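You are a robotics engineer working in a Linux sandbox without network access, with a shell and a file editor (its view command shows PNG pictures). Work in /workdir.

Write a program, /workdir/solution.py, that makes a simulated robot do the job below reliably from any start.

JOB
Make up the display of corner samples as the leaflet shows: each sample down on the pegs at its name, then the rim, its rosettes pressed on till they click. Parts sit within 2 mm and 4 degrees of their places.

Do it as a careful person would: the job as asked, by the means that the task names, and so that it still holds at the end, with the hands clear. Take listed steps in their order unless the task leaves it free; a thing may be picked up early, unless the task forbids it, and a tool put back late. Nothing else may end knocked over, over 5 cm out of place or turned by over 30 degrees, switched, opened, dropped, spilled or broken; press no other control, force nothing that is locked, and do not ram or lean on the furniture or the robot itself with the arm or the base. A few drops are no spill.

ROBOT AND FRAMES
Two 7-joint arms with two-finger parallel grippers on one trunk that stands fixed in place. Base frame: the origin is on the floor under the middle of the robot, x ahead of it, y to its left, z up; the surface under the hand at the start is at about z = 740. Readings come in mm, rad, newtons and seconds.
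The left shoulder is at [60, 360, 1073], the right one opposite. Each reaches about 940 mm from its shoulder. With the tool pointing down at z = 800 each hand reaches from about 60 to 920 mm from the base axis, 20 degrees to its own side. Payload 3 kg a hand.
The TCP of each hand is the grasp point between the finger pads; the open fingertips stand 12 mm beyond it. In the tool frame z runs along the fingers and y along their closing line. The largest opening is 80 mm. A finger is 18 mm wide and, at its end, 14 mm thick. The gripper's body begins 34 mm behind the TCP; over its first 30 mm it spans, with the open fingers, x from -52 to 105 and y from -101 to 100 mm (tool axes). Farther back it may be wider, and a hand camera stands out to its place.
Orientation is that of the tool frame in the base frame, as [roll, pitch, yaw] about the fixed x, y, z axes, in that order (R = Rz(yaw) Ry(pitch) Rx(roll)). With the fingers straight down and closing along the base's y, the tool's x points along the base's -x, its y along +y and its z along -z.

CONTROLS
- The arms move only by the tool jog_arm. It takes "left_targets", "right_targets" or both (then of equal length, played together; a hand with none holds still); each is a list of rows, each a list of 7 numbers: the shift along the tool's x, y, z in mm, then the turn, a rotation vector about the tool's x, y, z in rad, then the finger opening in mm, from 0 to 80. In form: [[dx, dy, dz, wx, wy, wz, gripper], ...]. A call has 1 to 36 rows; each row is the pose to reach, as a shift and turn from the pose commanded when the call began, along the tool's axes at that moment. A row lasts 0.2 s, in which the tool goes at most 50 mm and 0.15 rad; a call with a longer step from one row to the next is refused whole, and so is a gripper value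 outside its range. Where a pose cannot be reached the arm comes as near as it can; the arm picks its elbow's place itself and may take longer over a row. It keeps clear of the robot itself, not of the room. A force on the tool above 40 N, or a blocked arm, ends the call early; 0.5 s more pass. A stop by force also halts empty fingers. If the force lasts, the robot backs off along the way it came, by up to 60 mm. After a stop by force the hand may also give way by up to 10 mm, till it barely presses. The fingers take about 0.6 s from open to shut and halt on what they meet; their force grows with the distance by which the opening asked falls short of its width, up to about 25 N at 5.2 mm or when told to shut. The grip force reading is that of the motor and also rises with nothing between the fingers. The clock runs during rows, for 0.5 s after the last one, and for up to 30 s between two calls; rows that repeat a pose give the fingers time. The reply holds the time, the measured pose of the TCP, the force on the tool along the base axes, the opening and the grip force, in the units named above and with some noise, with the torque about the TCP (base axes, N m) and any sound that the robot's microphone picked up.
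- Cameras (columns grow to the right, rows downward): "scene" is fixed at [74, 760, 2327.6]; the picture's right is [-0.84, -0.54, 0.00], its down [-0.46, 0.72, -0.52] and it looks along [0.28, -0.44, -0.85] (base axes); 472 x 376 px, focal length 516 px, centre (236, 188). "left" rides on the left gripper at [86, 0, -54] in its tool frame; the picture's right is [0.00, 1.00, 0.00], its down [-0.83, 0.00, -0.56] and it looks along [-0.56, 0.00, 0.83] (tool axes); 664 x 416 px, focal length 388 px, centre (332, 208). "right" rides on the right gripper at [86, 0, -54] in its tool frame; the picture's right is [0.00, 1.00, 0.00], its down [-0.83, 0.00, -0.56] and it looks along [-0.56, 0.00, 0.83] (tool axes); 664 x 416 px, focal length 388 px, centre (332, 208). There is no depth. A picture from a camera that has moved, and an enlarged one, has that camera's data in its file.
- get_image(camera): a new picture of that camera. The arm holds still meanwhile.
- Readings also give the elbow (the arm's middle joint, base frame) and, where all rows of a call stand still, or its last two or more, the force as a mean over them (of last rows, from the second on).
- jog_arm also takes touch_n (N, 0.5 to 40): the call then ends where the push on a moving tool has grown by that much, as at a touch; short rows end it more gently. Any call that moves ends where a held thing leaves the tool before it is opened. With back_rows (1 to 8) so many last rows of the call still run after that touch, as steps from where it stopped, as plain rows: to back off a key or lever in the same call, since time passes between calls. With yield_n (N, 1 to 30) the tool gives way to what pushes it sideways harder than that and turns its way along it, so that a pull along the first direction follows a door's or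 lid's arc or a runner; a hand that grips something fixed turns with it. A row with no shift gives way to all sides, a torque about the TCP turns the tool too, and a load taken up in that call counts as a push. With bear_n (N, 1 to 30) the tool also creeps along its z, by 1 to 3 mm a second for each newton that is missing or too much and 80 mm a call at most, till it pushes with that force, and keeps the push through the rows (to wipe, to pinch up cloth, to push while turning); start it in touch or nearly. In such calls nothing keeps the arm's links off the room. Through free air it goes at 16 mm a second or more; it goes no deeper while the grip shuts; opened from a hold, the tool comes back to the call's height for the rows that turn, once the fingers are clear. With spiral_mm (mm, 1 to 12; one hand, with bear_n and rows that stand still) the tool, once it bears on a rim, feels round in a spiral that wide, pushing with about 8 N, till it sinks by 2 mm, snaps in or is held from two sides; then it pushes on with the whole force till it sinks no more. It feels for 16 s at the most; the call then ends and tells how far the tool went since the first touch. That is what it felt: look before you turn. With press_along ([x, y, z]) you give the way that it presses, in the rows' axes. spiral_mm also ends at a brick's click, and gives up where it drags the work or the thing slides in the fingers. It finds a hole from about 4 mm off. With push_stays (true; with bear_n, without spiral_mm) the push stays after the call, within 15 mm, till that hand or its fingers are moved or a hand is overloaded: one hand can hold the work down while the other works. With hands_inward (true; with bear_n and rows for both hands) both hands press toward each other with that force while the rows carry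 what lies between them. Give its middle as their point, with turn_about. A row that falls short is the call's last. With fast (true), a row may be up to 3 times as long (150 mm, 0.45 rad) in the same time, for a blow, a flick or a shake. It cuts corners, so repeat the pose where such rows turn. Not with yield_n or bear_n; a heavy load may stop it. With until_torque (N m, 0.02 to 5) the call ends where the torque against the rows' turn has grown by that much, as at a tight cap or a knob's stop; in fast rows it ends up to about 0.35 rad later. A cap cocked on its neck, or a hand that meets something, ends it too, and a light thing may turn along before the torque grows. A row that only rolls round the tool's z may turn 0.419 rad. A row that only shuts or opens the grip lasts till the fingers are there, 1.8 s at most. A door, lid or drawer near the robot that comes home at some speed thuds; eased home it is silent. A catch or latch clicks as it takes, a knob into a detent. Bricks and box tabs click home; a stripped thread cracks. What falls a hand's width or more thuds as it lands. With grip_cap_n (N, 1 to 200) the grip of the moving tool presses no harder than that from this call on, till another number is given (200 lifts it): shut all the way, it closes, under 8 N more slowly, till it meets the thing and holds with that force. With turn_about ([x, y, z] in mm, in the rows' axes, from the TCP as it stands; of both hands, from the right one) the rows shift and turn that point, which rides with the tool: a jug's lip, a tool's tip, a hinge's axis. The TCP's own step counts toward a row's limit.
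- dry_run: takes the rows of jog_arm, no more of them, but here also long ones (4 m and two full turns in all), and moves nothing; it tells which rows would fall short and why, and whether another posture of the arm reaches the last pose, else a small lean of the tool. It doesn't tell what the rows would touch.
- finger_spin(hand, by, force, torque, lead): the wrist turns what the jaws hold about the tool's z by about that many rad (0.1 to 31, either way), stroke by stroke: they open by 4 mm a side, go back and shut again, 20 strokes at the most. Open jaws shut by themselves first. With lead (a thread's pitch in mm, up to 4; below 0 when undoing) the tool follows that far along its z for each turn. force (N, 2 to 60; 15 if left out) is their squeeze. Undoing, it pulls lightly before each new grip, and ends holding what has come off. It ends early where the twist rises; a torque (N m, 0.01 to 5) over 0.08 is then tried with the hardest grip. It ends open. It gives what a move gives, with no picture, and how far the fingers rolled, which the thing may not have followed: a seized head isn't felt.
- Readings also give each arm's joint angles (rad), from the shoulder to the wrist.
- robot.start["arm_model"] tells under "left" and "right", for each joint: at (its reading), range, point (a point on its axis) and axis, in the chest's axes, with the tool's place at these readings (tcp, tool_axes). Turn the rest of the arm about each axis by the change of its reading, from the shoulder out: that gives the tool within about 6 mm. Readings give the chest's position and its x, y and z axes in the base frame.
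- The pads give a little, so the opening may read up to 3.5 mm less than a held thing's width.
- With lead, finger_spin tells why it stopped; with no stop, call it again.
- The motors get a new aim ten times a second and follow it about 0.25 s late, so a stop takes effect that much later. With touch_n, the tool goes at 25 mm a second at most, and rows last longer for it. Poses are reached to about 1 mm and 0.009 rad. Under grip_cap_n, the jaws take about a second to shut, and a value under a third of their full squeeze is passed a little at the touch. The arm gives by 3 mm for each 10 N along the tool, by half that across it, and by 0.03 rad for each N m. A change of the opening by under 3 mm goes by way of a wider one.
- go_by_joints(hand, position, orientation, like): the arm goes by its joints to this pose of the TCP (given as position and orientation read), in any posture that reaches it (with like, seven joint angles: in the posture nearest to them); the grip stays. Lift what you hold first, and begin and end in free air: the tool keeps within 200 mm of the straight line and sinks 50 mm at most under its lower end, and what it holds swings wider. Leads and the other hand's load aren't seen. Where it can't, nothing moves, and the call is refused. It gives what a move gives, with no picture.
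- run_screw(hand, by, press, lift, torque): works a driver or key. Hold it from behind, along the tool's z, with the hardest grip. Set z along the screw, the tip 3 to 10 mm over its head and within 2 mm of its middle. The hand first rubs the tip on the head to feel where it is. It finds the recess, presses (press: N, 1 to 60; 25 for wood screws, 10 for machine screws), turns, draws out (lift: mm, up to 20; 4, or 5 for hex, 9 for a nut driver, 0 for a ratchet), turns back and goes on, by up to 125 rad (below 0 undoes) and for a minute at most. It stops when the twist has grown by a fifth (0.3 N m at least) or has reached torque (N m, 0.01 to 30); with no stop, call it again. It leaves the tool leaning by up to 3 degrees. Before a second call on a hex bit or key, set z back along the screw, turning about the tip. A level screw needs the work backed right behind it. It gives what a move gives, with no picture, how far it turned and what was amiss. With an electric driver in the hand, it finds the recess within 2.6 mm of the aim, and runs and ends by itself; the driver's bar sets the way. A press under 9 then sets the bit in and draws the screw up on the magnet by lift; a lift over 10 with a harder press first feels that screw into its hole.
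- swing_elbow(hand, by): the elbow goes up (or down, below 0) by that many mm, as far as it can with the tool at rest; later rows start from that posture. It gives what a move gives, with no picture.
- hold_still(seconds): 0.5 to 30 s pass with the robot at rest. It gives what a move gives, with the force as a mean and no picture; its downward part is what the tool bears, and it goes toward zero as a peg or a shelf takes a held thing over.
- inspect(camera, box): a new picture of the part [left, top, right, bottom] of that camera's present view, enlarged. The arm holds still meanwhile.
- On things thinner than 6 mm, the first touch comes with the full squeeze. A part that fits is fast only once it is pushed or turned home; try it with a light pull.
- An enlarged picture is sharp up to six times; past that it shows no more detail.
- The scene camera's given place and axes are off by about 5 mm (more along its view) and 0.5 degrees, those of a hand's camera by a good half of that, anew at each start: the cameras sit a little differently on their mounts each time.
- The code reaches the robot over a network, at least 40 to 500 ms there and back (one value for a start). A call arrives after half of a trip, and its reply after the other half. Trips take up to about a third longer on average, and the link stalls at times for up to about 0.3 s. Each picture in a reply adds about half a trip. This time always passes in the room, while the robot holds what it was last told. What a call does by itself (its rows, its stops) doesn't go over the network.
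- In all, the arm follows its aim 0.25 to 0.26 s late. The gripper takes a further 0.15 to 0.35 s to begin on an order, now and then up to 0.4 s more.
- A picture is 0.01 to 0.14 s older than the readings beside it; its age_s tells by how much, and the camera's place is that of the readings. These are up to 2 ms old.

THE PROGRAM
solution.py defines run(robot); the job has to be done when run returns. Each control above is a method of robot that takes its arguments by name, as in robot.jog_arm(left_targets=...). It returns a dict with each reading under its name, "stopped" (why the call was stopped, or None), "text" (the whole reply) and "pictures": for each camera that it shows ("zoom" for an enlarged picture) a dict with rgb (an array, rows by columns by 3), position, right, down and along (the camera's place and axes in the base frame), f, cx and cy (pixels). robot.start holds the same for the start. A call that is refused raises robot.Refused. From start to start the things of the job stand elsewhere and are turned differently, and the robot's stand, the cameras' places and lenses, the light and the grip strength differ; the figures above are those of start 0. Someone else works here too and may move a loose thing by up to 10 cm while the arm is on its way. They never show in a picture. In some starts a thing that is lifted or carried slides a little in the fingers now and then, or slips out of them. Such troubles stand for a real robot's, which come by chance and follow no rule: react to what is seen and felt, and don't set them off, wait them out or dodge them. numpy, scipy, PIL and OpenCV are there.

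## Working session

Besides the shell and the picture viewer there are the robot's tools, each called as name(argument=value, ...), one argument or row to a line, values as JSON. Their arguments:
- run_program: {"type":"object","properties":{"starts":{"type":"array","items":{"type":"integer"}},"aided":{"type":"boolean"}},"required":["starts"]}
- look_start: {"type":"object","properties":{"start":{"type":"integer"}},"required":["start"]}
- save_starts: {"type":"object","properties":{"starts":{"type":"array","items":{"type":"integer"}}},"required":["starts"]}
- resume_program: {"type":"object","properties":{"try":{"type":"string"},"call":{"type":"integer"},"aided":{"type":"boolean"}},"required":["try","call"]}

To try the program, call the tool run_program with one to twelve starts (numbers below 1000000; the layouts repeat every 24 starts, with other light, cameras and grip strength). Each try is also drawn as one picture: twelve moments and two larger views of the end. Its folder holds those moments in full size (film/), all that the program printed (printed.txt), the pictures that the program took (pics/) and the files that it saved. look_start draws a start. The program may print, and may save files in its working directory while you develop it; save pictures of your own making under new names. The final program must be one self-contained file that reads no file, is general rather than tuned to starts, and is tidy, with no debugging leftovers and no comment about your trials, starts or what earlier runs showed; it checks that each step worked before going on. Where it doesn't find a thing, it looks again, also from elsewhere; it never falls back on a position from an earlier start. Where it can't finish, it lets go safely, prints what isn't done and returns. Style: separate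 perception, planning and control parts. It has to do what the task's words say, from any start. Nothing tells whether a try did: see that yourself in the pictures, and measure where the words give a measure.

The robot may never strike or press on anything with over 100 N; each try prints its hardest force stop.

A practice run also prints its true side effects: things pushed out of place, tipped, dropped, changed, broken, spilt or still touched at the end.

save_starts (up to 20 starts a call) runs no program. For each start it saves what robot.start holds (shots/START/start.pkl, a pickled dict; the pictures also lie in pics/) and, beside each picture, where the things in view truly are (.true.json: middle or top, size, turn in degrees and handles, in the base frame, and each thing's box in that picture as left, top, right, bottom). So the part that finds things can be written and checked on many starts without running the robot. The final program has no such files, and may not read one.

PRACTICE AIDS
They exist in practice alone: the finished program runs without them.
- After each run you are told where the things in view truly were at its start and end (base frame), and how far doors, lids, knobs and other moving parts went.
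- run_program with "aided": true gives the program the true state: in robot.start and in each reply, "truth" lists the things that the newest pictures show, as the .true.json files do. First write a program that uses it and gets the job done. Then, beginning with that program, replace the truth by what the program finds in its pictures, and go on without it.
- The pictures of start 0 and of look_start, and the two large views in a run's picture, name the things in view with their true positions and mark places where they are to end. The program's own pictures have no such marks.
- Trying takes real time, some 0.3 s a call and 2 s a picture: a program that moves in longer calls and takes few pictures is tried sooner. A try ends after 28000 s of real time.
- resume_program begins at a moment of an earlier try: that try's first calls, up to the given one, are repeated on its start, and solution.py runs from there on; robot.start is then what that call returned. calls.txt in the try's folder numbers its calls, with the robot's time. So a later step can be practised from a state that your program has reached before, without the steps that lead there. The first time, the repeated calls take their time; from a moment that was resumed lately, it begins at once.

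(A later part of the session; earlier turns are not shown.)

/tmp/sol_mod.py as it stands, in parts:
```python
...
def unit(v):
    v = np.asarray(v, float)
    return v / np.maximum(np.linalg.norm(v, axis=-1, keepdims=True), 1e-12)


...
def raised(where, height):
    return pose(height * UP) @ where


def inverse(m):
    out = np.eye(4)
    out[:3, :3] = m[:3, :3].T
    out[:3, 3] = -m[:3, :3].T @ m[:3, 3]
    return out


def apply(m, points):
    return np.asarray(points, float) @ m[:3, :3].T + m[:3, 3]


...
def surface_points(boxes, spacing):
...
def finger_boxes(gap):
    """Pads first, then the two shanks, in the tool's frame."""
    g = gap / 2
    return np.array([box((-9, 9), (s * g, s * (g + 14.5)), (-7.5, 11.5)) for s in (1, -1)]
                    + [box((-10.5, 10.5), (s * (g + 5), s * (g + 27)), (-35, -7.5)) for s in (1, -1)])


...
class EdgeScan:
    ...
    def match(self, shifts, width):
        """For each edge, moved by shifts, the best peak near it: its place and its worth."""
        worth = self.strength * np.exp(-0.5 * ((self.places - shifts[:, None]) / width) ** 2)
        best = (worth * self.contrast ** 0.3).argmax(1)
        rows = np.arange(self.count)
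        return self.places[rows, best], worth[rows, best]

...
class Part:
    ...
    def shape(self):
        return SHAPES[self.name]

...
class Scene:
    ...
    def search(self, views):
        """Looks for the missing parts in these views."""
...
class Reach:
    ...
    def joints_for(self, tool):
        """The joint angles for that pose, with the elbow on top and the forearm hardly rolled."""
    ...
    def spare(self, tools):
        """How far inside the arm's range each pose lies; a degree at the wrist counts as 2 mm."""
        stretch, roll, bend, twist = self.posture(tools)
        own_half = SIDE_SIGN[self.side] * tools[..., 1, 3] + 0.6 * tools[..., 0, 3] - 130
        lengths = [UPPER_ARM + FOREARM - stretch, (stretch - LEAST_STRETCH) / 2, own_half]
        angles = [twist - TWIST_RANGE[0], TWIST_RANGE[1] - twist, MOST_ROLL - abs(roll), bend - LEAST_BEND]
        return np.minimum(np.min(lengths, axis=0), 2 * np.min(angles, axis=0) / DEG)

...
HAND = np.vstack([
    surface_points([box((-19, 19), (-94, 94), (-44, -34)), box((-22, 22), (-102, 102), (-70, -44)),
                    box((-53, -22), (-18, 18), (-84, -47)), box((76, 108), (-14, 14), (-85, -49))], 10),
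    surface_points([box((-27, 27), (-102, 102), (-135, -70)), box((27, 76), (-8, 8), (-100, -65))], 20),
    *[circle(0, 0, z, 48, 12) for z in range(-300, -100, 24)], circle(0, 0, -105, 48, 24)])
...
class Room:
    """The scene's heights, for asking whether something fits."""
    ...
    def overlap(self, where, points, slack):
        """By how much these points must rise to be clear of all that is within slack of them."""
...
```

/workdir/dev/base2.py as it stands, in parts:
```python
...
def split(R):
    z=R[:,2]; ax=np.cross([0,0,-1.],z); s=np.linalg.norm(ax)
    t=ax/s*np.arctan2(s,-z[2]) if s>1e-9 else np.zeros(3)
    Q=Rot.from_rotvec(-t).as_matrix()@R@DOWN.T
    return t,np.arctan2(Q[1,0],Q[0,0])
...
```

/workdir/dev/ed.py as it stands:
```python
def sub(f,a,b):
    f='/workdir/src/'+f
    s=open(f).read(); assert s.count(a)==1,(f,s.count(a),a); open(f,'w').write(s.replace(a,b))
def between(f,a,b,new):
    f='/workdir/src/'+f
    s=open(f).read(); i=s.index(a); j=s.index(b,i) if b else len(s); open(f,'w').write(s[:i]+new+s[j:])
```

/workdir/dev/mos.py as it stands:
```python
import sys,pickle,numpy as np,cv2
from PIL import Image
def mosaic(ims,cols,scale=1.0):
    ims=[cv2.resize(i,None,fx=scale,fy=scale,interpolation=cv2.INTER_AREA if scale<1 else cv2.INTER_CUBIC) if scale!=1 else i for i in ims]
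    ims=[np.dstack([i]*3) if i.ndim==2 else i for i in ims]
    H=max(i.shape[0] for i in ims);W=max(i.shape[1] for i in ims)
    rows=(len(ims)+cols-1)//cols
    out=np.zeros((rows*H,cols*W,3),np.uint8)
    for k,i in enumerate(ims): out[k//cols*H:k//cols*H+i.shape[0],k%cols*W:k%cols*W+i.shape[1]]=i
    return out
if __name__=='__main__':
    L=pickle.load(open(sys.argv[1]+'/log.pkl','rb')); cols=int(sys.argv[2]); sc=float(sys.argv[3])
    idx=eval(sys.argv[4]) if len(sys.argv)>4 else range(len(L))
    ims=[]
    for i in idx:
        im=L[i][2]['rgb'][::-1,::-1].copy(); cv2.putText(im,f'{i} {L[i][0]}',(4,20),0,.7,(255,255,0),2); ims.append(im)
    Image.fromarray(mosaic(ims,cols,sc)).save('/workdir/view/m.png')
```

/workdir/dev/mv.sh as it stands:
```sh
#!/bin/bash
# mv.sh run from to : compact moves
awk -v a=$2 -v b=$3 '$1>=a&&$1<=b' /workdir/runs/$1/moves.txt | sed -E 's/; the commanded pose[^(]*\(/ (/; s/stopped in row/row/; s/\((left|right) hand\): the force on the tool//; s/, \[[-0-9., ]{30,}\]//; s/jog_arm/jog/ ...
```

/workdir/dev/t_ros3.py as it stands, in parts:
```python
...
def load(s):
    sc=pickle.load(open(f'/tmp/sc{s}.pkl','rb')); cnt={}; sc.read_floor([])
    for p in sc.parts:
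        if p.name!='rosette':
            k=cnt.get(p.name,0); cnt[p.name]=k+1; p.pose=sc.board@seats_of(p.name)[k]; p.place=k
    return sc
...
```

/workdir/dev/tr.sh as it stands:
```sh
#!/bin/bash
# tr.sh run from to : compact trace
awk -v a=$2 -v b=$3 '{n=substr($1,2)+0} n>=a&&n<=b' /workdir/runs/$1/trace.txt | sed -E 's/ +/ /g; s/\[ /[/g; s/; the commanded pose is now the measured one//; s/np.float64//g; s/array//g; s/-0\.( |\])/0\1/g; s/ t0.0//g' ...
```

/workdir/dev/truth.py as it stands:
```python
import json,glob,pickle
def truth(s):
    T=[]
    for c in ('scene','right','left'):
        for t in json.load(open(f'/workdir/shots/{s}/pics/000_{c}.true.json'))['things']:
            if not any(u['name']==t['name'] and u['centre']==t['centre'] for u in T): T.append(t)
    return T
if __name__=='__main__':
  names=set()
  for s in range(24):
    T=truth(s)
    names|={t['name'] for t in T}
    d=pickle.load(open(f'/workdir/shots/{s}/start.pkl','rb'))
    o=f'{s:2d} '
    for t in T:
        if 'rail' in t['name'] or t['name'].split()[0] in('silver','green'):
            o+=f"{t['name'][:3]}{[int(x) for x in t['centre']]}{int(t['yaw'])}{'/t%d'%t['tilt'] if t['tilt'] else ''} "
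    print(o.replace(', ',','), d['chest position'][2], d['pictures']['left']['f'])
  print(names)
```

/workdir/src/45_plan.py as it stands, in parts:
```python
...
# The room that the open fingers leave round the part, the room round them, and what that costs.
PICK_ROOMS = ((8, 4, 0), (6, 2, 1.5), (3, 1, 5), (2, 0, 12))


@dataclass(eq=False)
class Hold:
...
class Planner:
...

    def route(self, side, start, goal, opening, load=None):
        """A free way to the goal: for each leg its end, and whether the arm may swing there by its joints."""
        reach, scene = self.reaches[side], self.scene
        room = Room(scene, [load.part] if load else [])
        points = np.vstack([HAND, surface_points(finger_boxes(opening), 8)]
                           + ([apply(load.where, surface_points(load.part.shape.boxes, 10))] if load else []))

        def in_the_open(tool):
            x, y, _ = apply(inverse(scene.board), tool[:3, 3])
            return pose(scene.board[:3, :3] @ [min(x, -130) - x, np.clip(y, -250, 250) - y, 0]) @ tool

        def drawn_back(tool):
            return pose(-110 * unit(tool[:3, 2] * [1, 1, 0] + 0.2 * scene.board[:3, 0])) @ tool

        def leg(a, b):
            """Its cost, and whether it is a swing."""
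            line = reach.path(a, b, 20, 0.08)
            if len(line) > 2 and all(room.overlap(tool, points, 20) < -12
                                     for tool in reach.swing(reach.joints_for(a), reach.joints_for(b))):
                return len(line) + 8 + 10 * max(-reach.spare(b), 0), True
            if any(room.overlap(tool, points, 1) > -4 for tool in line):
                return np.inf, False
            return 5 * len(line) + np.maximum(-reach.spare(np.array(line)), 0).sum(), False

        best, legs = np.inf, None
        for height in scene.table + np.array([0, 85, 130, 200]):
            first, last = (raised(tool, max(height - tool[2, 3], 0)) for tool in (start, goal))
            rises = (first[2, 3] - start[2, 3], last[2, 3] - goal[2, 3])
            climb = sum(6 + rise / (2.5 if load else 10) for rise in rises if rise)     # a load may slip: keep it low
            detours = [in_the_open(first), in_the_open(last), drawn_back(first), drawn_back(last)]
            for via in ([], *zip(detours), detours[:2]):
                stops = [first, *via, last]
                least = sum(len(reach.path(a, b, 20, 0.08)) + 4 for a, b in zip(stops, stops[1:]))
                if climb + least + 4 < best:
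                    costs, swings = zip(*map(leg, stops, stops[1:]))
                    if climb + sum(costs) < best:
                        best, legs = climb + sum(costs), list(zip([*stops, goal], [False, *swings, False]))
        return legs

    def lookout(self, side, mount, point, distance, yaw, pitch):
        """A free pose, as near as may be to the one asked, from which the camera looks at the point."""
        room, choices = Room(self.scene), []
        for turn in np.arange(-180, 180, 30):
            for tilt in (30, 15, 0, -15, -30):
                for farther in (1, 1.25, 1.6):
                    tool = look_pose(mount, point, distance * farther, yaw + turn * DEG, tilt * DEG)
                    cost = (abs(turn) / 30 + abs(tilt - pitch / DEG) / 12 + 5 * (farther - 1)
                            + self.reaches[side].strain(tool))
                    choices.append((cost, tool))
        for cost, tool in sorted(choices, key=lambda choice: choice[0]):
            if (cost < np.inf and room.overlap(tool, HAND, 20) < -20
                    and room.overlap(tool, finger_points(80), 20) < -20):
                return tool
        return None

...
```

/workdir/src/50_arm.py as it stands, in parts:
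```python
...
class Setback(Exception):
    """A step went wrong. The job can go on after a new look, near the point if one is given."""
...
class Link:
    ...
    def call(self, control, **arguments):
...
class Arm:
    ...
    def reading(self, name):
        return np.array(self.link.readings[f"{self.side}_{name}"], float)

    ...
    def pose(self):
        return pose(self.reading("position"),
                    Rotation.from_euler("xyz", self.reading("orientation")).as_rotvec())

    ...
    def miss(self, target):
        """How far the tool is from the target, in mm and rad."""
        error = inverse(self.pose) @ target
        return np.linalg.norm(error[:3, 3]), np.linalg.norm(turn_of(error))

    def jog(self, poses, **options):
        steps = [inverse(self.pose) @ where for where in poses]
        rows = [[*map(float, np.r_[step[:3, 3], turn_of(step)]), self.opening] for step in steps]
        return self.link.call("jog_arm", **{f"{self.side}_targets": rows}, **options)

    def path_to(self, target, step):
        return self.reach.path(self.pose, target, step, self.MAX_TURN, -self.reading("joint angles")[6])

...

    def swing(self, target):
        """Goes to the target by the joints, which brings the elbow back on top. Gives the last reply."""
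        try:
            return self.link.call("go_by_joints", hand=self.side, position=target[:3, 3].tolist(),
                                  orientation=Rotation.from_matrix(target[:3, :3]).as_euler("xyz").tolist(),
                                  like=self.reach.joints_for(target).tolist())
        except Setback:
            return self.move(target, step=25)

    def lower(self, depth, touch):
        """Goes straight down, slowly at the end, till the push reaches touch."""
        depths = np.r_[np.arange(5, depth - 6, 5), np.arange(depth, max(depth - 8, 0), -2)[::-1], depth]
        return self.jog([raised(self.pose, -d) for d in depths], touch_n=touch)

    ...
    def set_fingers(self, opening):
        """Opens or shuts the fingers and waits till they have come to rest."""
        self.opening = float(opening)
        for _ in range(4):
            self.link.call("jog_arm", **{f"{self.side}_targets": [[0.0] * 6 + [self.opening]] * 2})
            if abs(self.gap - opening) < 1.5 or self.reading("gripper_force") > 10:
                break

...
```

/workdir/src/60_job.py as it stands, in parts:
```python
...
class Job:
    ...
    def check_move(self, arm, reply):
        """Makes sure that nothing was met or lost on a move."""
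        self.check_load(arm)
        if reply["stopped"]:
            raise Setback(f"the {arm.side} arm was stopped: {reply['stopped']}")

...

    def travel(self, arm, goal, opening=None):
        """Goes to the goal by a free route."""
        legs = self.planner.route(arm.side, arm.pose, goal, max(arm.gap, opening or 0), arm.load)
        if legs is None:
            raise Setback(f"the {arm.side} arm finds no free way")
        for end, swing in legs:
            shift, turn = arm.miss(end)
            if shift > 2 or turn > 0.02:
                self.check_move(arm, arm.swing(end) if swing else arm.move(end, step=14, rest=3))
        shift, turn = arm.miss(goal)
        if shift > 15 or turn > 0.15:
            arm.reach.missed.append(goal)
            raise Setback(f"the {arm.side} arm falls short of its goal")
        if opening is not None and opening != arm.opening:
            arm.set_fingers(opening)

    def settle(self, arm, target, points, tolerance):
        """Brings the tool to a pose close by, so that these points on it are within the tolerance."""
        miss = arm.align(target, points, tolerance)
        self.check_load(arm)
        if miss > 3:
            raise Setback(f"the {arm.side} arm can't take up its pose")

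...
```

```bash
cd /workdir; dev/tr.sh 038_start24 630 680 220; dev/mv.sh 038_start24 645 662
```

```text
[632] refit rosette True [-0.6 0.2 0.5] r[4.5 3.3 14.8] q0.76 pics [139, 138]
[632] find_missing (([872.7, -370. , 750.7]),) [] -> [] pic 140
[636] refit rosette True [0.1 -0.3 0 ] r[0 0. 0.] q0.71 pics [140, 141]
[636] RECOVER there is no way to take a rosette
[640] refit rosette True [0.1 0. -0.3] r[-0.9 -0.5 -14.8] q0.76 pics [143, 142]
[640] find_missing (([872.2, -370.1, 751.2]),) [] -> [] pic 144
[644] refit rosette True [0.1 0 0.1] r[-2.9 -3.6 0. ] q0.78 pics [144, 145]
[649] refit rosette True [0.1 -0.2 -0.1] r[5.8 0.8 14.4] q0.75 pics [146, 144, 145]
[649] MOVE rosette right [868.2 -370. 746.7] y10.3 t46.2 spot [5.5 0. ] lean 7 open 38 off [1.4 0.4] c23.2 spare3 -> None [439.9 -359.8 739.3] y180.0 t 1125.1
[654] took gap 19.7 twist 171 q7 170 elbow [385. -366. 1103.]
[657] !! 1142.4 stopped in row 6 (right hand): the arm was blocked {'the right forearm leant on something, up to 28 N': ''}
[657] RECOVER the right arm was stopped: stopped in row 6 (right hand): the arm was blocked
[659] !! 1148.9 stopped in row 2 (right hand): the arm was blocked (forearm on something outside) {'the right forearm leant on something, up to 36 N': ''}
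[659] RECOVER the right arm was stopped: stopped in row 2 (right hand): the arm was blocked (forearm on something outside)
[660] !! 1151.2 stopped in row 5 (right hand): the arm was blocked (forearm on something outside) {'the right forearm leant on something, up to 11 N': ''}
[660] RECOVER the right arm was stopped: stopped in row 5 (right hand): the arm was blocked (forearm on something outside)
[661] !! 1153.0 stopped in row 2 (right hand): the arm was blocked {'the right forearm leant on something, up to 18 N': ''}
[661] RECOVER the right arm was stopped: stopped in row 2 (right hand): the arm was blocked
[662] !! 1155.4 stopped in row 2 (right hand): the arm was blocked (forearm on something outside) {'the right forearm leant on something, up to 48 N': ''}
[662] RECOVER the right arm was stopped: stopped in row 2 (right hand): the arm was blocked (forearm on something outside)
[663] !! 1157.4 stopped in row 4 (right hand): the arm was blocked (forearm on something outside) {'the right forearm leant on something, up to 15 N': ''}
[663] RECOVER the end
[664] !! 1160.2 stopped in row 2 (right hand): the arm was blocked (forearm on something outside) {'the right forearm leant on something, up to 94 N': ''}
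[664] RECOVER the end
[665] !! 1162.0 stopped in row 3 (right hand): the arm was blocked (forearm on something outside) {'the right forearm leant on something, up to 37 N': ''}
[665] RECOVER the end
[666] !! 1165.0 stopped in row 2 (right hand): the arm was blocked (forearm on something outside) {'the right forearm leant on something, up to 77 N': ''}
[667] !! 1168.0 stopped in row 7 (right hand): the arm was blocked {'the right forearm leant on something, up to 60 N': ''}
[669] END real 982 in calls 781 cpu 136
645 1119.5 gj ('right' [767.7 -352.5 869.4] [0.1 -0.5 -0.4] 33.4) 
646 1121.6 gj ('right' [876.0 -370.2 868.9] [-0.2 -0.3 0.1] 33.4) 
647 1123.8 jog ('right' [876.1 -370.2 806.4] [0.0 -0.3 -0.3] 33.4) 
648 1125.1 jog ('right' [876.1 -370.2 806.5] [-0.6 -1.0 0.1] 38.2) 
650 1127.7 jog ('right' [877.3 -369.8 785.2] [0.3 -0.3 0.4] 38.2) 
651 1128.8 jog ('right' [876.4 -370.1 787.6] [-0.7 0.4 -0.7] 38.2) 
652 1131.0 jog ('right' [875.7 -370.7 763.7] [-1.0 0.3 -0.3] 38.2) 
653 1132.4 jog ('right' [875.7 -370.7 763.6] [-0.9 0.3 -0.6] 19.7) 
654 1134.5 jog ('right' [875.5 -371.1 814.6] [-0.5 0.5 -0.1] 19.7) 
655 1137.1 jog ('right' [875.4 -370.1 869.1] [-0.6 -0.2 -0.1] 19.7) 
656 1139.2 gj ('right' [766.1 -353.9 869.5] [-0.4 0.2 -0.2] 19.7) 
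657 1142.4 jog row 6 (right hand): the arm was blocked ('right' [704.7 -352.3 869.4] [-0.3 -0.4 0.2] 19.7) 
658 1146.1 gj ('right' [595.7 -342.1 869.5] [0.8 1.0 0.1] 19.7) 
659 1148.9 jog row 2 (right hand): the arm was blocked (forearm on something outside) ('right' [592.0 -342.7 869.0] [0.2 0.4 -0.5] 19.7) 
660 1151.2 jog row 5 (right hand): the arm was blocked (forearm on something outside) ('right' [543.2 -347.0 856.3] [0.3 -0.2 -1.0] 19.7) 
661 1153.0 jog row 2 (right hand): the arm was blocked ('right' [539.1 -344.9 855.4] [-0.8 0.6 -0.8] 19.7) 
662 1155.4 jog row 2 (right hand): the arm was blocked (forearm on something outside) ('right' [532.8 -341.5 854.1] [1.2 -0.9 -0.4] 19.7) 
```

```bash
cd /workdir; cp -r src /tmp/src_bak4; grep -l refused runs/*/trace.txt | wc -l; grep -h 'refused' runs/0[23]*/trace.txt | cut -c1-200 | head; cat dev/t_plan.py | head -50; cat dev/lib.py
```

```text
4
refused it found no way there; nothing moved [ 0.44  0.78  0.    1.54 -0.    0.82  2.01]
refused it found no way there; nothing moved [ 0.7   1.38 -0.    0.47 -0.    1.15 -2.96]
[563]    !! refused go_by_joints it found no way there; nothing moved {'hand': 'right', 'position': [796.2425229207662, -287.4732434463189, 940.0664633943666], 'orientation': [3.1415926534631984, -0.6
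[545]    !! refused go_by_joints it found no way there; nothing moved {'hand': 'right', 'position': [524.8352374796659, -236.45306438280855, 939.7001506457251], 'orientation': [3.1415926279931496, -0.
[658]    !! refused go_by_joints it found no way there; nothing moved {'hand': 'left', 'position': [438.02164563129196, 25.840594102495313, 939.3583115037951], 'orientation': [3.141592652094184, -0.88
[682]    !! refused go_by_joints it found no way there; nothing moved {'hand': 'left', 'position': [436.4028452879714, 27.459394284420608, 939.3583115037951], 'orientation': [-3.1415926293299097, -0.8
[690]    !! refused jog_arm the rows must be a list of 1 to 36 entries 
[691]    !! refused go_by_joints it found no way there; nothing moved {'hand': 'left', 'position': [436.07021858488434, 27.615138406845794, 869.3583115037951], 'orientation': [-3.1415925885458877, -0.
[697]    !! refused jog_arm the rows must be a list of 1 to 36 entries 
from lib import *
ST=pickle.load(open('/workdir/shots/0/start.pkl','rb')); R={s:Reach(s,ST) for s in SIDES}
for s in map(int,sys.argv[1:]):
    sc=pickle.load(open(f'/tmp/sc{s}.pkl','rb')); pl=Planner(sc,R); o=[]; t0=time.time(); tr=0
    for part in sc.parts:
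        if part.pose is None: continue
        for n in range(8):
            m=pl.next_move(part)
            if m is None: o.append(f'{part.name}:NONE'); break
            p=m.pick; T=m.target@p.hold.tool; t1=time.time()
            r=pl.route(p.side,raised(p.tool,47),raised(T,58 if m.place is None else 42),22,Load(m.part,p.hold,inverse(p.hold.tool))); tr+=time.time()-t1
            lean=np.linalg.norm(tool_lean(p.tool))/DEG
            x=f'{m.part.name[:4]}{p.side[0].upper()}{"P" if m.place is None else m.place} c{p.cost:.0f}'+(f' l{lean:.0f}' if lean>1 else '')+(f' o{p.hold.spot[0,3]:.0f}' if m.part.name in RAIL_LENGTH else '')+(f' z{m.target[2,3]-sc.board[2,3]:.0f}t{tilt_of(m.target)/DEG:.0f}s{R[p.side].spare(T):.0f}' if m.part.name=='long' and m.place is not None else '')+(' NOROUTE' if r is None else ' '+''.join('S' if w else 'j' for _,w in r[1:-1]) if len(r)>3 or not r[1][1] else '')
            if m.part.name not in SLOTS or p.cost>2.5 or r is None: o.append(x)
            else: o.append(x.split()[0])
            m.part.pose=m.target if m.place is None else flat_pose(*m.target[:2,3],sc.board[2,3]+14*(m.part.name=='rosette'),yaw_of(m.target)); m.part.place=m.place
            if part.place is not None: break
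    print(s,round(time.time()-t0),round(tr),', '.join(o),flush=True)
import sys,glob,pickle,time,json
src=''.join(open(f).read() for f in sorted(glob.glob('/workdir/src/[0-9]*.py')))
open('/tmp/sol_mod.py','w').write(src); sys.path.insert(0,'/tmp')
from sol_mod import *
import sol_mod as S
from PIL import Image
from mos import mosaic
from truth import truth
np.set_printoptions(precision=2,suppress=True,linewidth=190)
def save(im,n='m'): Image.fromarray(im).save(f'/workdir/view/{n}.png')
def L(r): return pickle.load(open(f'/workdir/runs/{r}/log.pkl','rb'))
ALIAS={'brown':'walnut','purple':'plum','beige':'pine'}
def tpose(t):
    n=t['name'].split()[0]; n=ALIAS.get(n,n); c=np.array(t['centre']); y=t['yaw']*DEG
    if 'sample' in t['name']:
        return n,flat_pose(c[0],c[1],t['foot_top_z'][0] if not t['tilt'] else c[2]-9,y)@pose((-42.5,-42.5,0))
    if 'rail' in t['name']: return n,flat_pose(c[0],c[1],c[2]-7,y)
    return 'rosette',flat_pose(c[0],c[1],c[2]-7,0)
def tool_of(st,h):
    m=np.eye(4); m[:3,:3]=Rotation.from_euler('xyz',st[h+'_orientation']).as_matrix(); m[:3,3]=st[h+'_position']; return m
def draw(view,items,k=2,hulls=(),crop=None):
    im=cv2.resize(np.clip(view.rgb,0,255).astype(np.uint8),None,fx=k,fy=k,interpolation=cv2.INTER_CUBIC)
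    for sh,w,*lab in items:
        s=EdgeScan(view,sh,w,hulls,2)
        if not s.count: continue
        pl,wo=s.match(np.zeros(s.count),max(.8,.4*np.median(s.scale)))
        for p,q in zip(s.pixels,wo): cv2.circle(im,tuple(np.rint((p*k-.5)*16).astype(int)),14,(0,255,0) if q>.4 else (255,0,0),-1,cv2.LINE_AA,4)
    im=im[::-1,::-1].copy()
    for sh,w,*lab in items:
        if lab: cv2.putText(im,lab[0],tuple(((view.size-view.project(apply(w,sh.middle)))*k).astype(int)),0,.3+.1*k,(255,255,0),1,cv2.LINE_AA)
    return im
def views(r):
    out=[]
    for t,s,p,x in L(r):
        if 'jpg' in p: p['rgb']=cv2.imdecode(p['jpg'],1)
        v=View(p,Camera(**x['cam']),x['gap']); v.tag=t; v.n=len(out); out.append(v)
    return out
def resid(shape,where,vs,key,hulls=(),reach=1.5):
    G={}
    for v in vs:
        s=EdgeScan(v,shape,where,hulls,reach)
        if not s.count: continue
        pl,wo=s.match(np.zeros(s.count),max(.8,.6*np.median(s.scale)))
        rate=s.shift_rate()@where[:3,:3]
        idx=[np.flatnonzero((shape.points==q).all(1))[0] for q in s.local]
        for i,q,p,w,r,o in zip(idx,s.local,pl,wo,rate,s.outline):
            n=unit(shape.normals[i].sum(0)); k=key(q,shape.tangents[i],o)
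            sg=np.sign(r@n) if abs(r@n)>.15*np.linalg.norm(r) else 0
            if k and w>.3 and sg: G.setdefault(k,[]).append(p*sg/np.linalg.norm(r))
    for k in sorted(G): print('   ',k,len(G[k]),round(np.median(G[k]),2),round(np.std(G[k]),2))
```

```bash
cd /workdir; cat > dev/q6.py <<'EOF'
import re,glob,ast,numpy as np,sys
rows=[]
for f in sorted(glob.glob('/workdir/runs/0[2-9]*/moves.txt')):
    last={}
    for line in open(f):
        m=re.match(r"(\d+) ([\d.]+) (\w+) (.*?) \('(\w+)', (\[.*?\]), (\[.*?\]), (\[.*?\]), ([\d.-]+)\)",line)
        if not m: continue
        n,t,c,st,s,p,q,F,g=m.groups(); p=np.array(ast.literal_eval(p)); q=np.array(ast.literal_eval(q))
        if s in last: rows.append((f.split('/')[3],int(n),c,np.linalg.norm((p-last[s][0])[:2]),abs(p-last[s][0])[2],last[s][1],q))
        last[s]=(p,q)
V=[r for r in rows if r[2]=='jog_arm' and r[3]<5 and r[4]>15]
print(len(rows),len(V))
for lo,hi in ((-1,0),(0,.15),(.15,.3),(.3,.5),(.5,3)):
    S=[r for r in V if lo<=min(r[5][5],r[6][5])<hi]
    d=np.array([abs(r[6]-r[5]) for r in S]).reshape(-1,7)
    print(lo,hi,len(S),d.max(0).round(2) if len(S) else '')
G=[r for r in rows if r[2]=='go_by_joints']
Q=np.array([r[6] for r in G]); print(len(G),np.percentile(abs(Q[:,2]),[50,90,99,100]).round(2),np.percentile(Q[:,5],[0,1,10]).round(2))
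L=[r for r in rows if r[2]=='jog_arm' and r[3]>25 and r[0]>='032']; print('long jogs',len(L)); print(np.round(sorted(r[3] for r in L)))
EOF
python3 dev/q6.py
```

```text
8992 3384
-1 0 14 [0.06 0.26 0.07 0.07 0.04 0.21 0.06]
0 0.15 317 [0.13 0.25 0.15 0.11 0.36 0.19 0.35]
0.15 0.3 504 [0.63 0.31 0.68 0.12 0.31 0.33 0.26]
0.3 0.5 812 [0.23 0.28 0.28 0.2  0.18 0.42 0.19]
0.5 3 1737 [0.05 0.33 0.07 0.36 0.09 0.28 0.14]
2610 [0.01 0.04 0.08 0.32] [-0.44  0.17  0.35]
long jogs 19
[ 32.  49.  61. 108. 108. 108. 109. 109. 110. 110. 110. 110. 111. 153.
 154. 185. 202. 253. 256.]
```

```bash
cd /workdir; cat > /tmp/e1.py <<'EOF'
from ed import *
between('45_plan.py','    def route(self','    def lookout(','''    def route(self, side, start, goal, opening, load=None):
        """A free way to the goal, or None: the poses between a straight rise and a straight descent.

        The arm swings from each to the next by its joints, for on long straight moves its elbow strays.
        """
        reach, scene = self.reaches[side], self.scene
        room = Room(scene, [load.part] if load else [])
        points = np.vstack([HAND, surface_points(finger_boxes(opening), 8)]
                           + ([apply(load.where, surface_points(load.part.shape.boxes, 10))] if load else []))

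        def in_the_open(tool):
            x, y, _ = apply(inverse(scene.board), tool[:3, 3])
            return pose(scene.board[:3, :3] @ [min(x, -130) - x, np.clip(y, -250, 250) - y, 0]) @ tool

        def drawn_back(tool):
            return pose(-110 * unit(tool[:3, 2] * [1, 1, 0] + 0.2 * scene.board[:3, 0])) @ tool

        def leg(a, b):
            """Its cost, and the ends of its swings; these are the shorter, the less room there is."""
            line = reach.path(a, b, 20, 0.08)
            if all(room.overlap(tool, points, 1) < -4 for tool in line):
                cuts = SWINGS
            else:
                cuts = SWINGS[:1]
            for step, turn, slack, clearance in cuts:
                ends = reach.path(a, b, step, turn)
                joints = [reach.joints_for(tool) for tool in (a, *ends)]
                if all(room.overlap(tool, points, slack) < -clearance
                       for pair in zip(joints, joints[1:]) for tool in reach.swing(*pair)):
                    return len(line) + 8 * len(ends) + 10 * np.maximum(-reach.spare(np.array(ends)), 0).sum(), ends
            return np.inf, []

        best, way = np.inf, None
        for height in scene.table + np.array([0, 85, 130, 200]):
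            first, last = (raised(tool, max(height - tool[2, 3], 0)) for tool in (start, goal))
            rises = (first[2, 3] - start[2, 3], last[2, 3] - goal[2, 3])
            climb = sum(6 + rise / (2.5 if load else 10) for rise in rises if rise)     # a load may slip: keep it low
            detours = [in_the_open(first), in_the_open(last), drawn_back(first), drawn_back(last)]
            for via in ([], *zip(detours), detours[:2]):
                stops = [first, *via, last]
                if climb + sum(len(reach.path(a, b, 20, 0.08)) + 8 for a, b in zip(stops, stops[1:])) < best:
                    costs, ends = zip(*map(leg, stops, stops[1:]))
                    if climb + sum(costs) < best:
                        best, way = climb + sum(costs), sum(ends, [first])
        return way

''')
sub('45_plan.py','''PICK_ROOMS = ((8, 4, 0), (6, 2, 1.5), (3, 1, 5), (2, 0, 12))
''','''PICK_ROOMS = ((8, 4, 0), (6, 2, 1.5), (3, 1, 5), (2, 0, 12))
# How far one swing may shift and turn the tool, and the room that it then needs beside and below.
SWINGS = ((np.inf, np.inf, 20, 12), (130, 0.7, 8, 8), (55, 0.3, 1, 4))
''')
sub('45_plan.py','''            if all(room.overlap(tool, points, 1) < -4 for tool in line):
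                cuts = SWINGS
            else:
                cuts = SWINGS[:1]
            for step, turn, slack, clearance in cuts:
''','''            line_is_free = all(room.overlap(tool, points, 1) < -4 for tool in line)
            for step, turn, slack, clearance in SWINGS if line_is_free else SWINGS[:1]:
''')
between('50_arm.py','    def swing(self','    def lower(','''    def hop(self, target):
        return self.link.call("go_by_joints", hand=self.side, position=target[:3, 3].tolist(),
                              orientation=Rotation.from_matrix(target[:3, :3]).as_euler("xyz").tolist(),
                              like=self.reach.joints_for(target).tolist())

    def swing(self, target):
        """Goes to the target by the joints, elbow on top; in short hops if not in one. Gives the last reply."""
        try:
            return self.hop(target)
        except Setback:
            for tool in self.path_to(target, 55, 0.3):
                if (reply := self.hop(tool))["stopped"]:
                    break
            return reply

''')
between('50_arm.py','    def path_to(self','    def hop(','''    def path_to(self, target, step, turn_step):
        return self.reach.path(self.pose, target, step, turn_step, -self.reading("joint angles")[6])

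    def move(self, target, step, rest=1, **options):
        """Goes straight to the target and rests there for some rows. Gives the last reply."""
        for _ in range(6):
            path = self.path_to(target, step, self.MAX_TURN)
            last = len(path) <= self.MAX_ROWS
            reply = self.jog(path + [target] * rest if last else path[:self.MAX_ROWS], **options)
            if last or reply["stopped"]:
                break
        return reply

''')
between('60_job.py','    def travel(self','    def settle(','''    def travel(self, arm, goal, opening=None):
        """Goes to the goal by a free route. A goal that gives trouble is shunned from then on."""
        way = self.planner.route(arm.side, arm.pose, goal, max(arm.gap, opening or 0), arm.load)
        try:
            if way is None:
                raise Setback(f"the {arm.side} arm finds no free way")
            for end, straight in ((way[0], True), *((tool, False) for tool in way[1:]), (goal, True)):
                shift, turn = arm.miss(end)
                if shift > 2 or turn > 0.02:
                    self.check_move(arm, arm.move(end, step=14, rest=3) if straight else arm.swing(end))
            shift, turn = arm.miss(goal)
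            if shift > 15 or turn > 0.15:
                raise Setback(f"the {arm.side} arm falls short of its goal")
        except Setback as trouble:
            arm.reach.missed += [goal] * (trouble.point is None)
            raise
        if opening is not None and opening != arm.opening:
            arm.set_fingers(opening)

''')
EOF
dev/py /tmp/e1.py 2>&1 || (cd dev; python3 /tmp/e1.py); cat dev/py; grep -n "\.move(" src/*.py; cat dev/pl.sh dev/ros.sh
```

```text
#!/bin/bash
cd /workdir/dev; OMP_NUM_THREADS=1 PYTHONPATH=/workdir/dev:$PYTHONPATH python3 "$@"
src/50_arm.py:118:            if self.move(target, step=10, rest=2)["stopped"]:
src/60_job.py:66:        self.check_move(arm, arm.move(raised(arm.pose, height), step=10, rest=2))
src/60_job.py:77:                    self.check_move(arm, arm.move(end, step=14, rest=3) if straight else arm.swing(end))
src/60_job.py:266:        self.check_move(arm, arm.move(raised(tool, 24), step=12, rest=2))
src/60_job.py:298:        arm.move(raised(arm.pose, -height - 7), step=1, touch_n=24)
src/60_job.py:455:            arm.move(raised(arm.pose, self.scene.table - arm.pose[2, 3]), step=4, touch_n=4)
src/60_job.py:457:        arm.move(raised(arm.pose, 100), step=10, touch_n=15)
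export OMP_NUM_THREADS=1; cd /workdir/dev; (python3 t_plan.py 0 2 4 5 6 7 > /tmp/a.txt 2>&1 & sleep 2; python3 t_plan.py 16 18 19 20 21 22 > /tmp/b.txt 2>&1; wait); cat /tmp/a.txt /tmp/b.txt | sed -E 's/(gold|silv|gree|oran|blue|blac|pink|waln|red|pine|whit|plum)[LR][P0], //g; s/(shor|rose)[LR][P0-3] c[0-2]( o-?[0-9]+| l10)?(, |$)//g'
export OMP_NUM_THREADS=1; cd /workdir/dev; python3 -c "import lib"; (python3 t_ros3.py $(seq 0 11) > /tmp/a.txt 2>&1 & sleep 2; python3 t_ros3.py $(seq 12 23) > /tmp/b.txt 2>&1; wait); cat /tmp/a.txt /tmp/b.txt | sed -E 's/ +/ /g; s/\[ /[/g; s/\. /,/g; s/\.\]/]/g; s/ t0//g; s/ sw-?0//g; s/ r0.0//g; s/ a0//g' | grep '\['
```

```bash
cd /workdir; cat > dev/ih.py <<'EOF'
import re,glob,numpy as np
D={}
for f in sorted(glob.glob('/workdir/runs/03[2-9]*/trace.txt')+glob.glob('/workdir/runs/0[4-9]*/trace.txt')):
    name=None
    for line in open(f):
        m=re.search(r'MOVE (\w+)',line)
        if m: name=m.group(1)
        m=re.search(r'inhand (\w+) d \[(.*?)\] r \[(.*?)\] \[(.*?)\] pic (\d+)',line)
        if m:
            q=[float(x) for x in m.group(4).split(',')]; d=np.array(m.group(2).split(),float); r=np.array(m.group(3).split(','),float)
            k=name if name in('short','long','rosette') else 'sample'
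            D.setdefault(k,[]).append(max(q))
            if (max(q)<.8 and k!='rosette') or abs(d).max()>4 or abs(r).max()>5: print(f.split('/')[3],name,m.group(1),d,r,q,m.group(5))
for k in D: print(k,len(D[k]),np.percentile(D[k],[0,5,25,50,100]))
EOF
python3 dev/ih.py; sed -n 1,200p src/30_find.py | grep -n "^def \|^[A-Z_]* =" 
```

```text
033_start24 silver True [-0.9  0.   0.7] [ 0.03  0.67 -0.04] [0.71, 0.47] 16
033_start27 silver True [-1.3 -0.1  0.7] [-0.01  0.21 -0.11] [0.75, 0.58] 16
033_start27 pink True [-0.5  0.1  2.4] [-0.07 -1.06  0.12] [0.78, 0.6] 33
033_start27 white True [-0.5  0.1  0.3] [ 0.09  0.25 -0.29] [0.79, 0.79] 42
033_start35 silver True [-1.2 -0.3  1. ] [ 0.01  0.77 -0.12] [0.7, 0.7] 16
033_start35 pink True [-0.4 -0.3  0.7] [-0.02 -0.09 -0.03] [0.67, 0.54] 30
033_start35 white True [-0.4 -0.1  0.5] [0.03 0.09 0.12] [0.78, 0.67] 39
033_start35 silver True [-1.6 -0.2  1.6] [-0.05  0.82  0.09] [0.69, 0.35] 55
033_start35 silver True [-0.1  0.   0.1] [-0.04  0.37 -0.01] [0.7, 0.32] 56
033_start35 silver True [-0.  -0.   0.1] [-0.04  0.41 -0.07] [0.7, 0.52] 57
033_start35 silver True [ 0. -0. -0.] [-0.03  0.06 -0.02] [0.7, 0.53] 58
033_start35 silver True [ 0.1 -0.   0.1] [0.01 0.58 0.03] [0.75, 0.75] 59
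033_start35 silver True [-1.2 -0.1  1.2] [ 0.04  0.93 -0.24] [0.7, 0.6] 61
033_start35 silver True [-0. -0.  0.] [0.03 0.39 0.27] [0.71, 0.49] 62
033_start41 silver True [-1.4 -0.1  0.8] [ 0.    0.54 -0.04] [0.77, 0.55] 16
033_start41 pink True [-0.5  0.1  2.6] [-0.07 -1.32  0.34] [0.78, 0.56] 30
033_start41 white True [-0.3 -0.1  0.7] [0.02 0.15 0.13] [0.78, 0.78] 39
033_start41 rosette True [-0.5 -0.2  4.1] [ 0.   -1.69  0.  ] [0.64, 0.9] 115
033_start41 rosette True [-1.8  0.1  3.1] [ -0.  -20.8  -0. ] [0.61, 0.91] 117
038_start24 silver True [-0.8 -0.2  0.9] [0.04 0.58 0.34] [0.73, 0.53] 16
038_start24 pink True [-0.3 -0.1  1.2] [-0.07  0.12  0.01] [0.72, 0.49] 30
038_start24 white True [-0.4  0.1  0.9] [-0.03 -0.34 -0.06] [0.79, 0.72] 39
038_start24 silver True [-0.8 -0.2  0.3] [-0.   -3.48 -0.06] [0.73, 0.63] 55
038_start40 silver True [-0.1 -0.6  0.6] [ 0.03 -0.94 -0.4 ] [0.64, 0.53] 16
038_start40 pink True [-0.9 -0.5  1.9] [ 0.06 -0.98  0.1 ] [0.73, 0.6] 38
038_start40 white True [-0.3 -0.4  1.3] [-0.    0.22  0.23] [0.78, 0.31] 58
038_start42 silver True [-0.5 -0.3  0.8] [-0.02  0.54  0.15] [0.73, 0.62] 16
038_start42 pink True [-0.4 -0.3  1.4] [ 0.04 -0.31  0.38] [0.74, 0.59] 30
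038_start42 silver True [-1.1 -0.3  1.3] [0.02 0.27 0.06] [0.78, 0.57] 51
038_start42 pink True [-0.5 -0.3  1.1] [ 0.   -0.1  -0.28] [0.79, 0.62] 65
038_start44 silver True [-0.9 -0.1  0.4] [-0.02  0.5  -0.28] [0.75, 0.66] 16
038_start44 gold True [-2.5 -0.4  0.7] [ 0.01 -0.01  0.33] [0.53, 0.48] 18
038_start44 gold True [-1.5 -1.   0. ] [ 0.   -1.55 -0.2 ] [0.7, 0.73] 19
038_start44 gold True [-0.4 -0.3  1.5] [-0.01  0.89  0.03] [0.68, 0.67] 20
038_start44 gold True [ 1.7  1.2 -2.2] [-0.02 -1.23 -0.38] [0.74, 0.69] 21
038_start44 gold True [ 0.5  0.3 -5.8] [0.06 5.33 0.08] [0.86, 0.88] 22
rosette 39 [0.83  0.839 0.86  0.88  0.94 ]
sample 169 [0.53 0.7  0.82 0.88 0.97]
short 34 [0.88 0.89 0.96 0.97 0.99]
long 14 [0.88   0.9255 0.95   0.96   0.98  ]
5:CELL = 2.0
8:OUTLINES = {
15:UNSEEN = 0.35
20:def soften(values, half):
24:def spot_map(channel, inner, outer):
32:def edge_maps(values):
45:def outline_score(sums, strokes, quarter, pad):
61:def peaks(score, least, apart):
66:def outline_hints(view, kinds, z):
96:def rosette_hints(view, z):
106:def covered_share(shape, where, other_shape, other_where):
113:def best_views(shape, where, views):
123:def tumbled_fit(flat, views, hulls):
137:def slid_fit(name, fit, views, hulls):
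146:def leaning_fit(name, flat, views, hulls, turn):
159:def resting_fit(name, guesses, views, hulls, slack, lies_evenly):
187:def colour_miss(name, colour):
```

```bash
cd /workdir; sed -n 1,18p src/30_find.py; sed -n 104,200p src/30_find.py; dev/tr.sh 038_start44 60 110 200
```

```text
# ======================================================================================
# Perception: finding the loose parts
# ======================================================================================

CELL = 2.0
ALONG_X, ALONG_Y, HOLE, WOOD = range(4)
# Outlines seen from above, as strokes (what is seen, from, to, offset, weight) about the origin.
OUTLINES = {
    "sample": [stroke for d in (ALONG_X, ALONG_Y) for stroke in (
        (d, 4, 82, 0, 1), (d, 22, 82, 18, 1), (d, 2, 16, 85, 0.7))],
    **{kind: [(WOOD, 8 - n / 2, n / 2 - 8, 0, 1)] + [stroke for s in (1, -1) for stroke in (
        (ALONG_X, 8 - n / 2, n / 2 - 8, s * 11, 1), (ALONG_Y, -8, 8, s * n / 2, 0.3),
        (HOLE, s * (n / 2 - 11), s * (n / 2 - 11), 0, 0.8))] for kind, n in RAIL_LENGTH.items()},
}
UNSEEN = 0.35
LEAN_DOUBT, TUMBLE_DOUBT = 0.1, 0.17      # what a leaning fit gains from its freedom alone
LEAST_QUALITY, MOST_MISS, MOST_COST = 0.42, 5.0, -3.0     # for a sighting to count



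def covered_share(shape, where, other_shape, other_where):
    """How much of one shape lies within the other's outline, seen from above."""
    local = apply(inverse(other_where) @ where, shape.skin)[:, None, :2]
    inside = np.abs(local - other_shape.boxes[:, :2]) < other_shape.boxes[:, 3:5]
    return inside.all(2).any(1).mean()


def best_views(shape, where, views):
    """The few views that show the shape largest and most fully."""
    points = apply(where, shape.skin)
    middle = points.mean(0)
    shares = [view.sees(points).mean() for view in views]
    worth = [share * view.f * (view.eye - middle)[2] / np.sum((view.eye - middle) ** 2)
             for view, share in zip(views, shares)]
    return [views[k] for k in np.argsort(worth)[::-1][:4] if shares[k] > 0.3]


def tumbled_fit(flat, views, hulls):
    """The best fit of a rosette that leans, lies on its side or lies upside down about that pose."""
    shape, fits = SHAPES["rosette"], []
    middle = apply(flat, shape.middle)
    ray = (middle - views[0].eye) / (middle - views[0].eye)[2]
    for tilt, count, play in ((35, 6, 0.35), (90, 8, 0.3), (180, 1, 0)):
        for way in circle(0, 0, 0, tilt * DEG, count):
            start = pose(turn=way) @ pose(-shape.middle)
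            rise = flat[2, 3] - middle[2] - apply(start, shape.points)[:, 2].min()
            start = pose(middle + rise * ray) @ start
            fits.append(fit_shape(shape, start, views, [5, 5, 2, play, play, 0], hulls, start @ pose(shape.middle)))
    return max(fits, key=lambda fit: fit.quality)


def slid_fit(name, fit, views, hulls):
    """The best of this fit and of those farther along the part, where most of its edges fit as well."""
    ways = np.eye(3)[:2 if name in SLOTS else 1]
    fits = [fit_shape(SHAPES[name], fit.pose @ pose(way * far), views, [4, 4, 0, 0, 0, 0.01], hulls)
            for way in ways for far in (-16, -8, 8, 16)]
    best = max(fits, key=lambda fit: fit.quality)
    return best if best.quality > fit.quality + 0.03 else fit


def leaning_fit(name, flat, views, hulls, turn):
    """The best fit of a sample or a rail that is propped on something about that pose."""
    shape = SHAPES[name]
    lever = np.abs(shape.points - shape.middle).max(0)
    spread = [4, 4, 5, min(6 / lever[1], 0.25), min(8 / lever[0], 0.25), turn]
    starts = [flat]
    if name in RAIL_LENGTH:
        starts += [raised(flat, 4) @ pose(shape.middle, (angle, 0, 0)) @ pose(-shape.middle)
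                   for angle in (-0.45, 0.45)]
    return max((fit_shape(shape, start, views, spread, hulls, start @ pose(shape.middle)) for start in starts),
               key=lambda fit: fit.quality)


def resting_fit(name, guesses, views, hulls, slack, lies_evenly):
    """The fit of a part that lies flat as in one of the guesses or, failing that, leans.

    lies_evenly tells of a flat pose whether there is nothing about for the part to lean on.
    """
    shape = SHAPES[name]
    turn = 0 if name == "rosette" else min(slack / np.abs(shape.points - shape.middle)[:, 0].max(), 0.15)
    fits = [fit_shape(shape, guess, views, [slack, slack, 0, 0, 0, turn], hulls) for guess in guesses]
    flat = max(fits, key=lambda fit: fit.quality + 0.08 * lies_evenly(fit.pose))
    level = [guess for guess in guesses if tilt_of(guess) < 0.01]
    if name == "rosette":
        if flat.quality > 0.65 and tilt_of(flat.pose) < 0.01:
            return flat
        leaning = max((tumbled_fit(guess, views, hulls) for guess in level), key=lambda fit: fit.quality)
        plausible = tilt_of(leaning.pose) > 15 * DEG
    else:
        if flat.quality < 0.75:
            flat = slid_fit(name, flat, views, hulls)
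        if flat.quality > (LEAST_QUALITY if lies_evenly(flat.pose) else 0.8):
            return flat
        leaning = leaning_fit(name, flat.pose, views, hulls, turn / 2)
        underside = apply(leaning.pose, shape.skin * [1, 1, 0])[:, 2]
        off_level = np.ptp(underside) > 3 or underside.min() > flat.pose[2, 3] + 4
        plausible = off_level and underside.max() > min(guess[2, 3] for guess in level) + 4.5
    leaning.quality -= (TUMBLE_DOUBT if name == "rosette" else LEAN_DOUBT) * (tilt_of(flat.pose) < 0.01)
    return leaning if plausible and leaning.quality > flat.quality else flat


def colour_miss(name, colour):
    """How unlike the part's own colour this one is; glare and shade count for little."""
    own = np.array(COLOURS[name])
    vivid = np.clip(colour[1:] @ own[1:] / (own[1:] @ own[1:] + 0.01), 0.7, 1.3)
    return np.linalg.norm([(colour[0] - own[0]) / 0.3, (vivid - 1) / 0.4,
                           *(colour[1:] - vivid * own[1:]) / 0.1])


[63] took gap 17.0 twist 119 q7 117 elbow [234. 316. 1342.]
[65] inhand True d [-0.9 -0.1 0.4] r [-0.02, 0.5, -0.28] [0.75, 0.66] pic 16
[72] refit gold True [0 -0.1 0 ] r[0 0. -0.1] q0.82 pics [17]
[72] MOVE gold left [632.7 264.1 750.7] y135.0 spot [9. 70.] lean 0 open 34 off [0 0.] c0.0 spare82 -> 0 [720.2 132.7 754.2] y-135.0 t 132.1
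[76] took gap 16.6 twist 120 q7 120 elbow [256. 309. 1330.]
[78] inhand True d [-2.5 -0.4 0.7] r [0.01, -0.01, 0.33] [0.53, 0.48] pic 18
[78] board [0. 0.] 0.1 0.83
[82] lowered 9.6 F [0.3 1.2 -0.4] xy [0 0.2] al (3, 0.52)
[85] inhand True d [-1.5 -1. 0. ] r [0.0, -1.55, -0.2] [0.7, 0.73] pic 19
[85] board [0. 0.] 0.0 0.79
[91] lowered 9.8 F [0.3 -0.4 1.7] xy [0. -0.5] al (5, 0.74)
[94] inhand True d [-0.4 -0.3 1.5] r [-0.01, 0.89, 0.03] [0.68, 0.67] pic 20
[94] board [1.5 -0.3] -2.1 0.79
[101] !! 180.8 stopped in row 4 (left hand): it sank and bears again, or is held from two sides {'the left tool went since the first touch': [-1.2, 0.8, 0.1]}
[101] feel_in [-1. 0.8 0.1] it sank and bears again, or is held from two sides; the comm
[101] lowered 8.8 F [-1.3 -0.6 0.6] xy [-2.3 0.9] al (5, 1.53)
[104] inhand True d [1.7 1.2 -2.2] r [-0.02, -1.23, -0.38] [0.74, 0.69] pic 21
[104] board [-0.1 0.1] -0.4 0.82
[108] !! 194.6 stopped in row 4 (left hand): it sank and bears again, or is held from two sides {'the left tool went since the first touch': [-0.7, 2.1, 0.0]}
[108] feel_in [-0.6 1.9 -0.2] it sank and bears again, or is held from two sides; the comm
[108] lowered 6.9 F [-0.2 0.6 1.2] xy [-1.1 2.1] al (2, 0.35)
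[109] RECOVER the gold sample does not go onto its place
```

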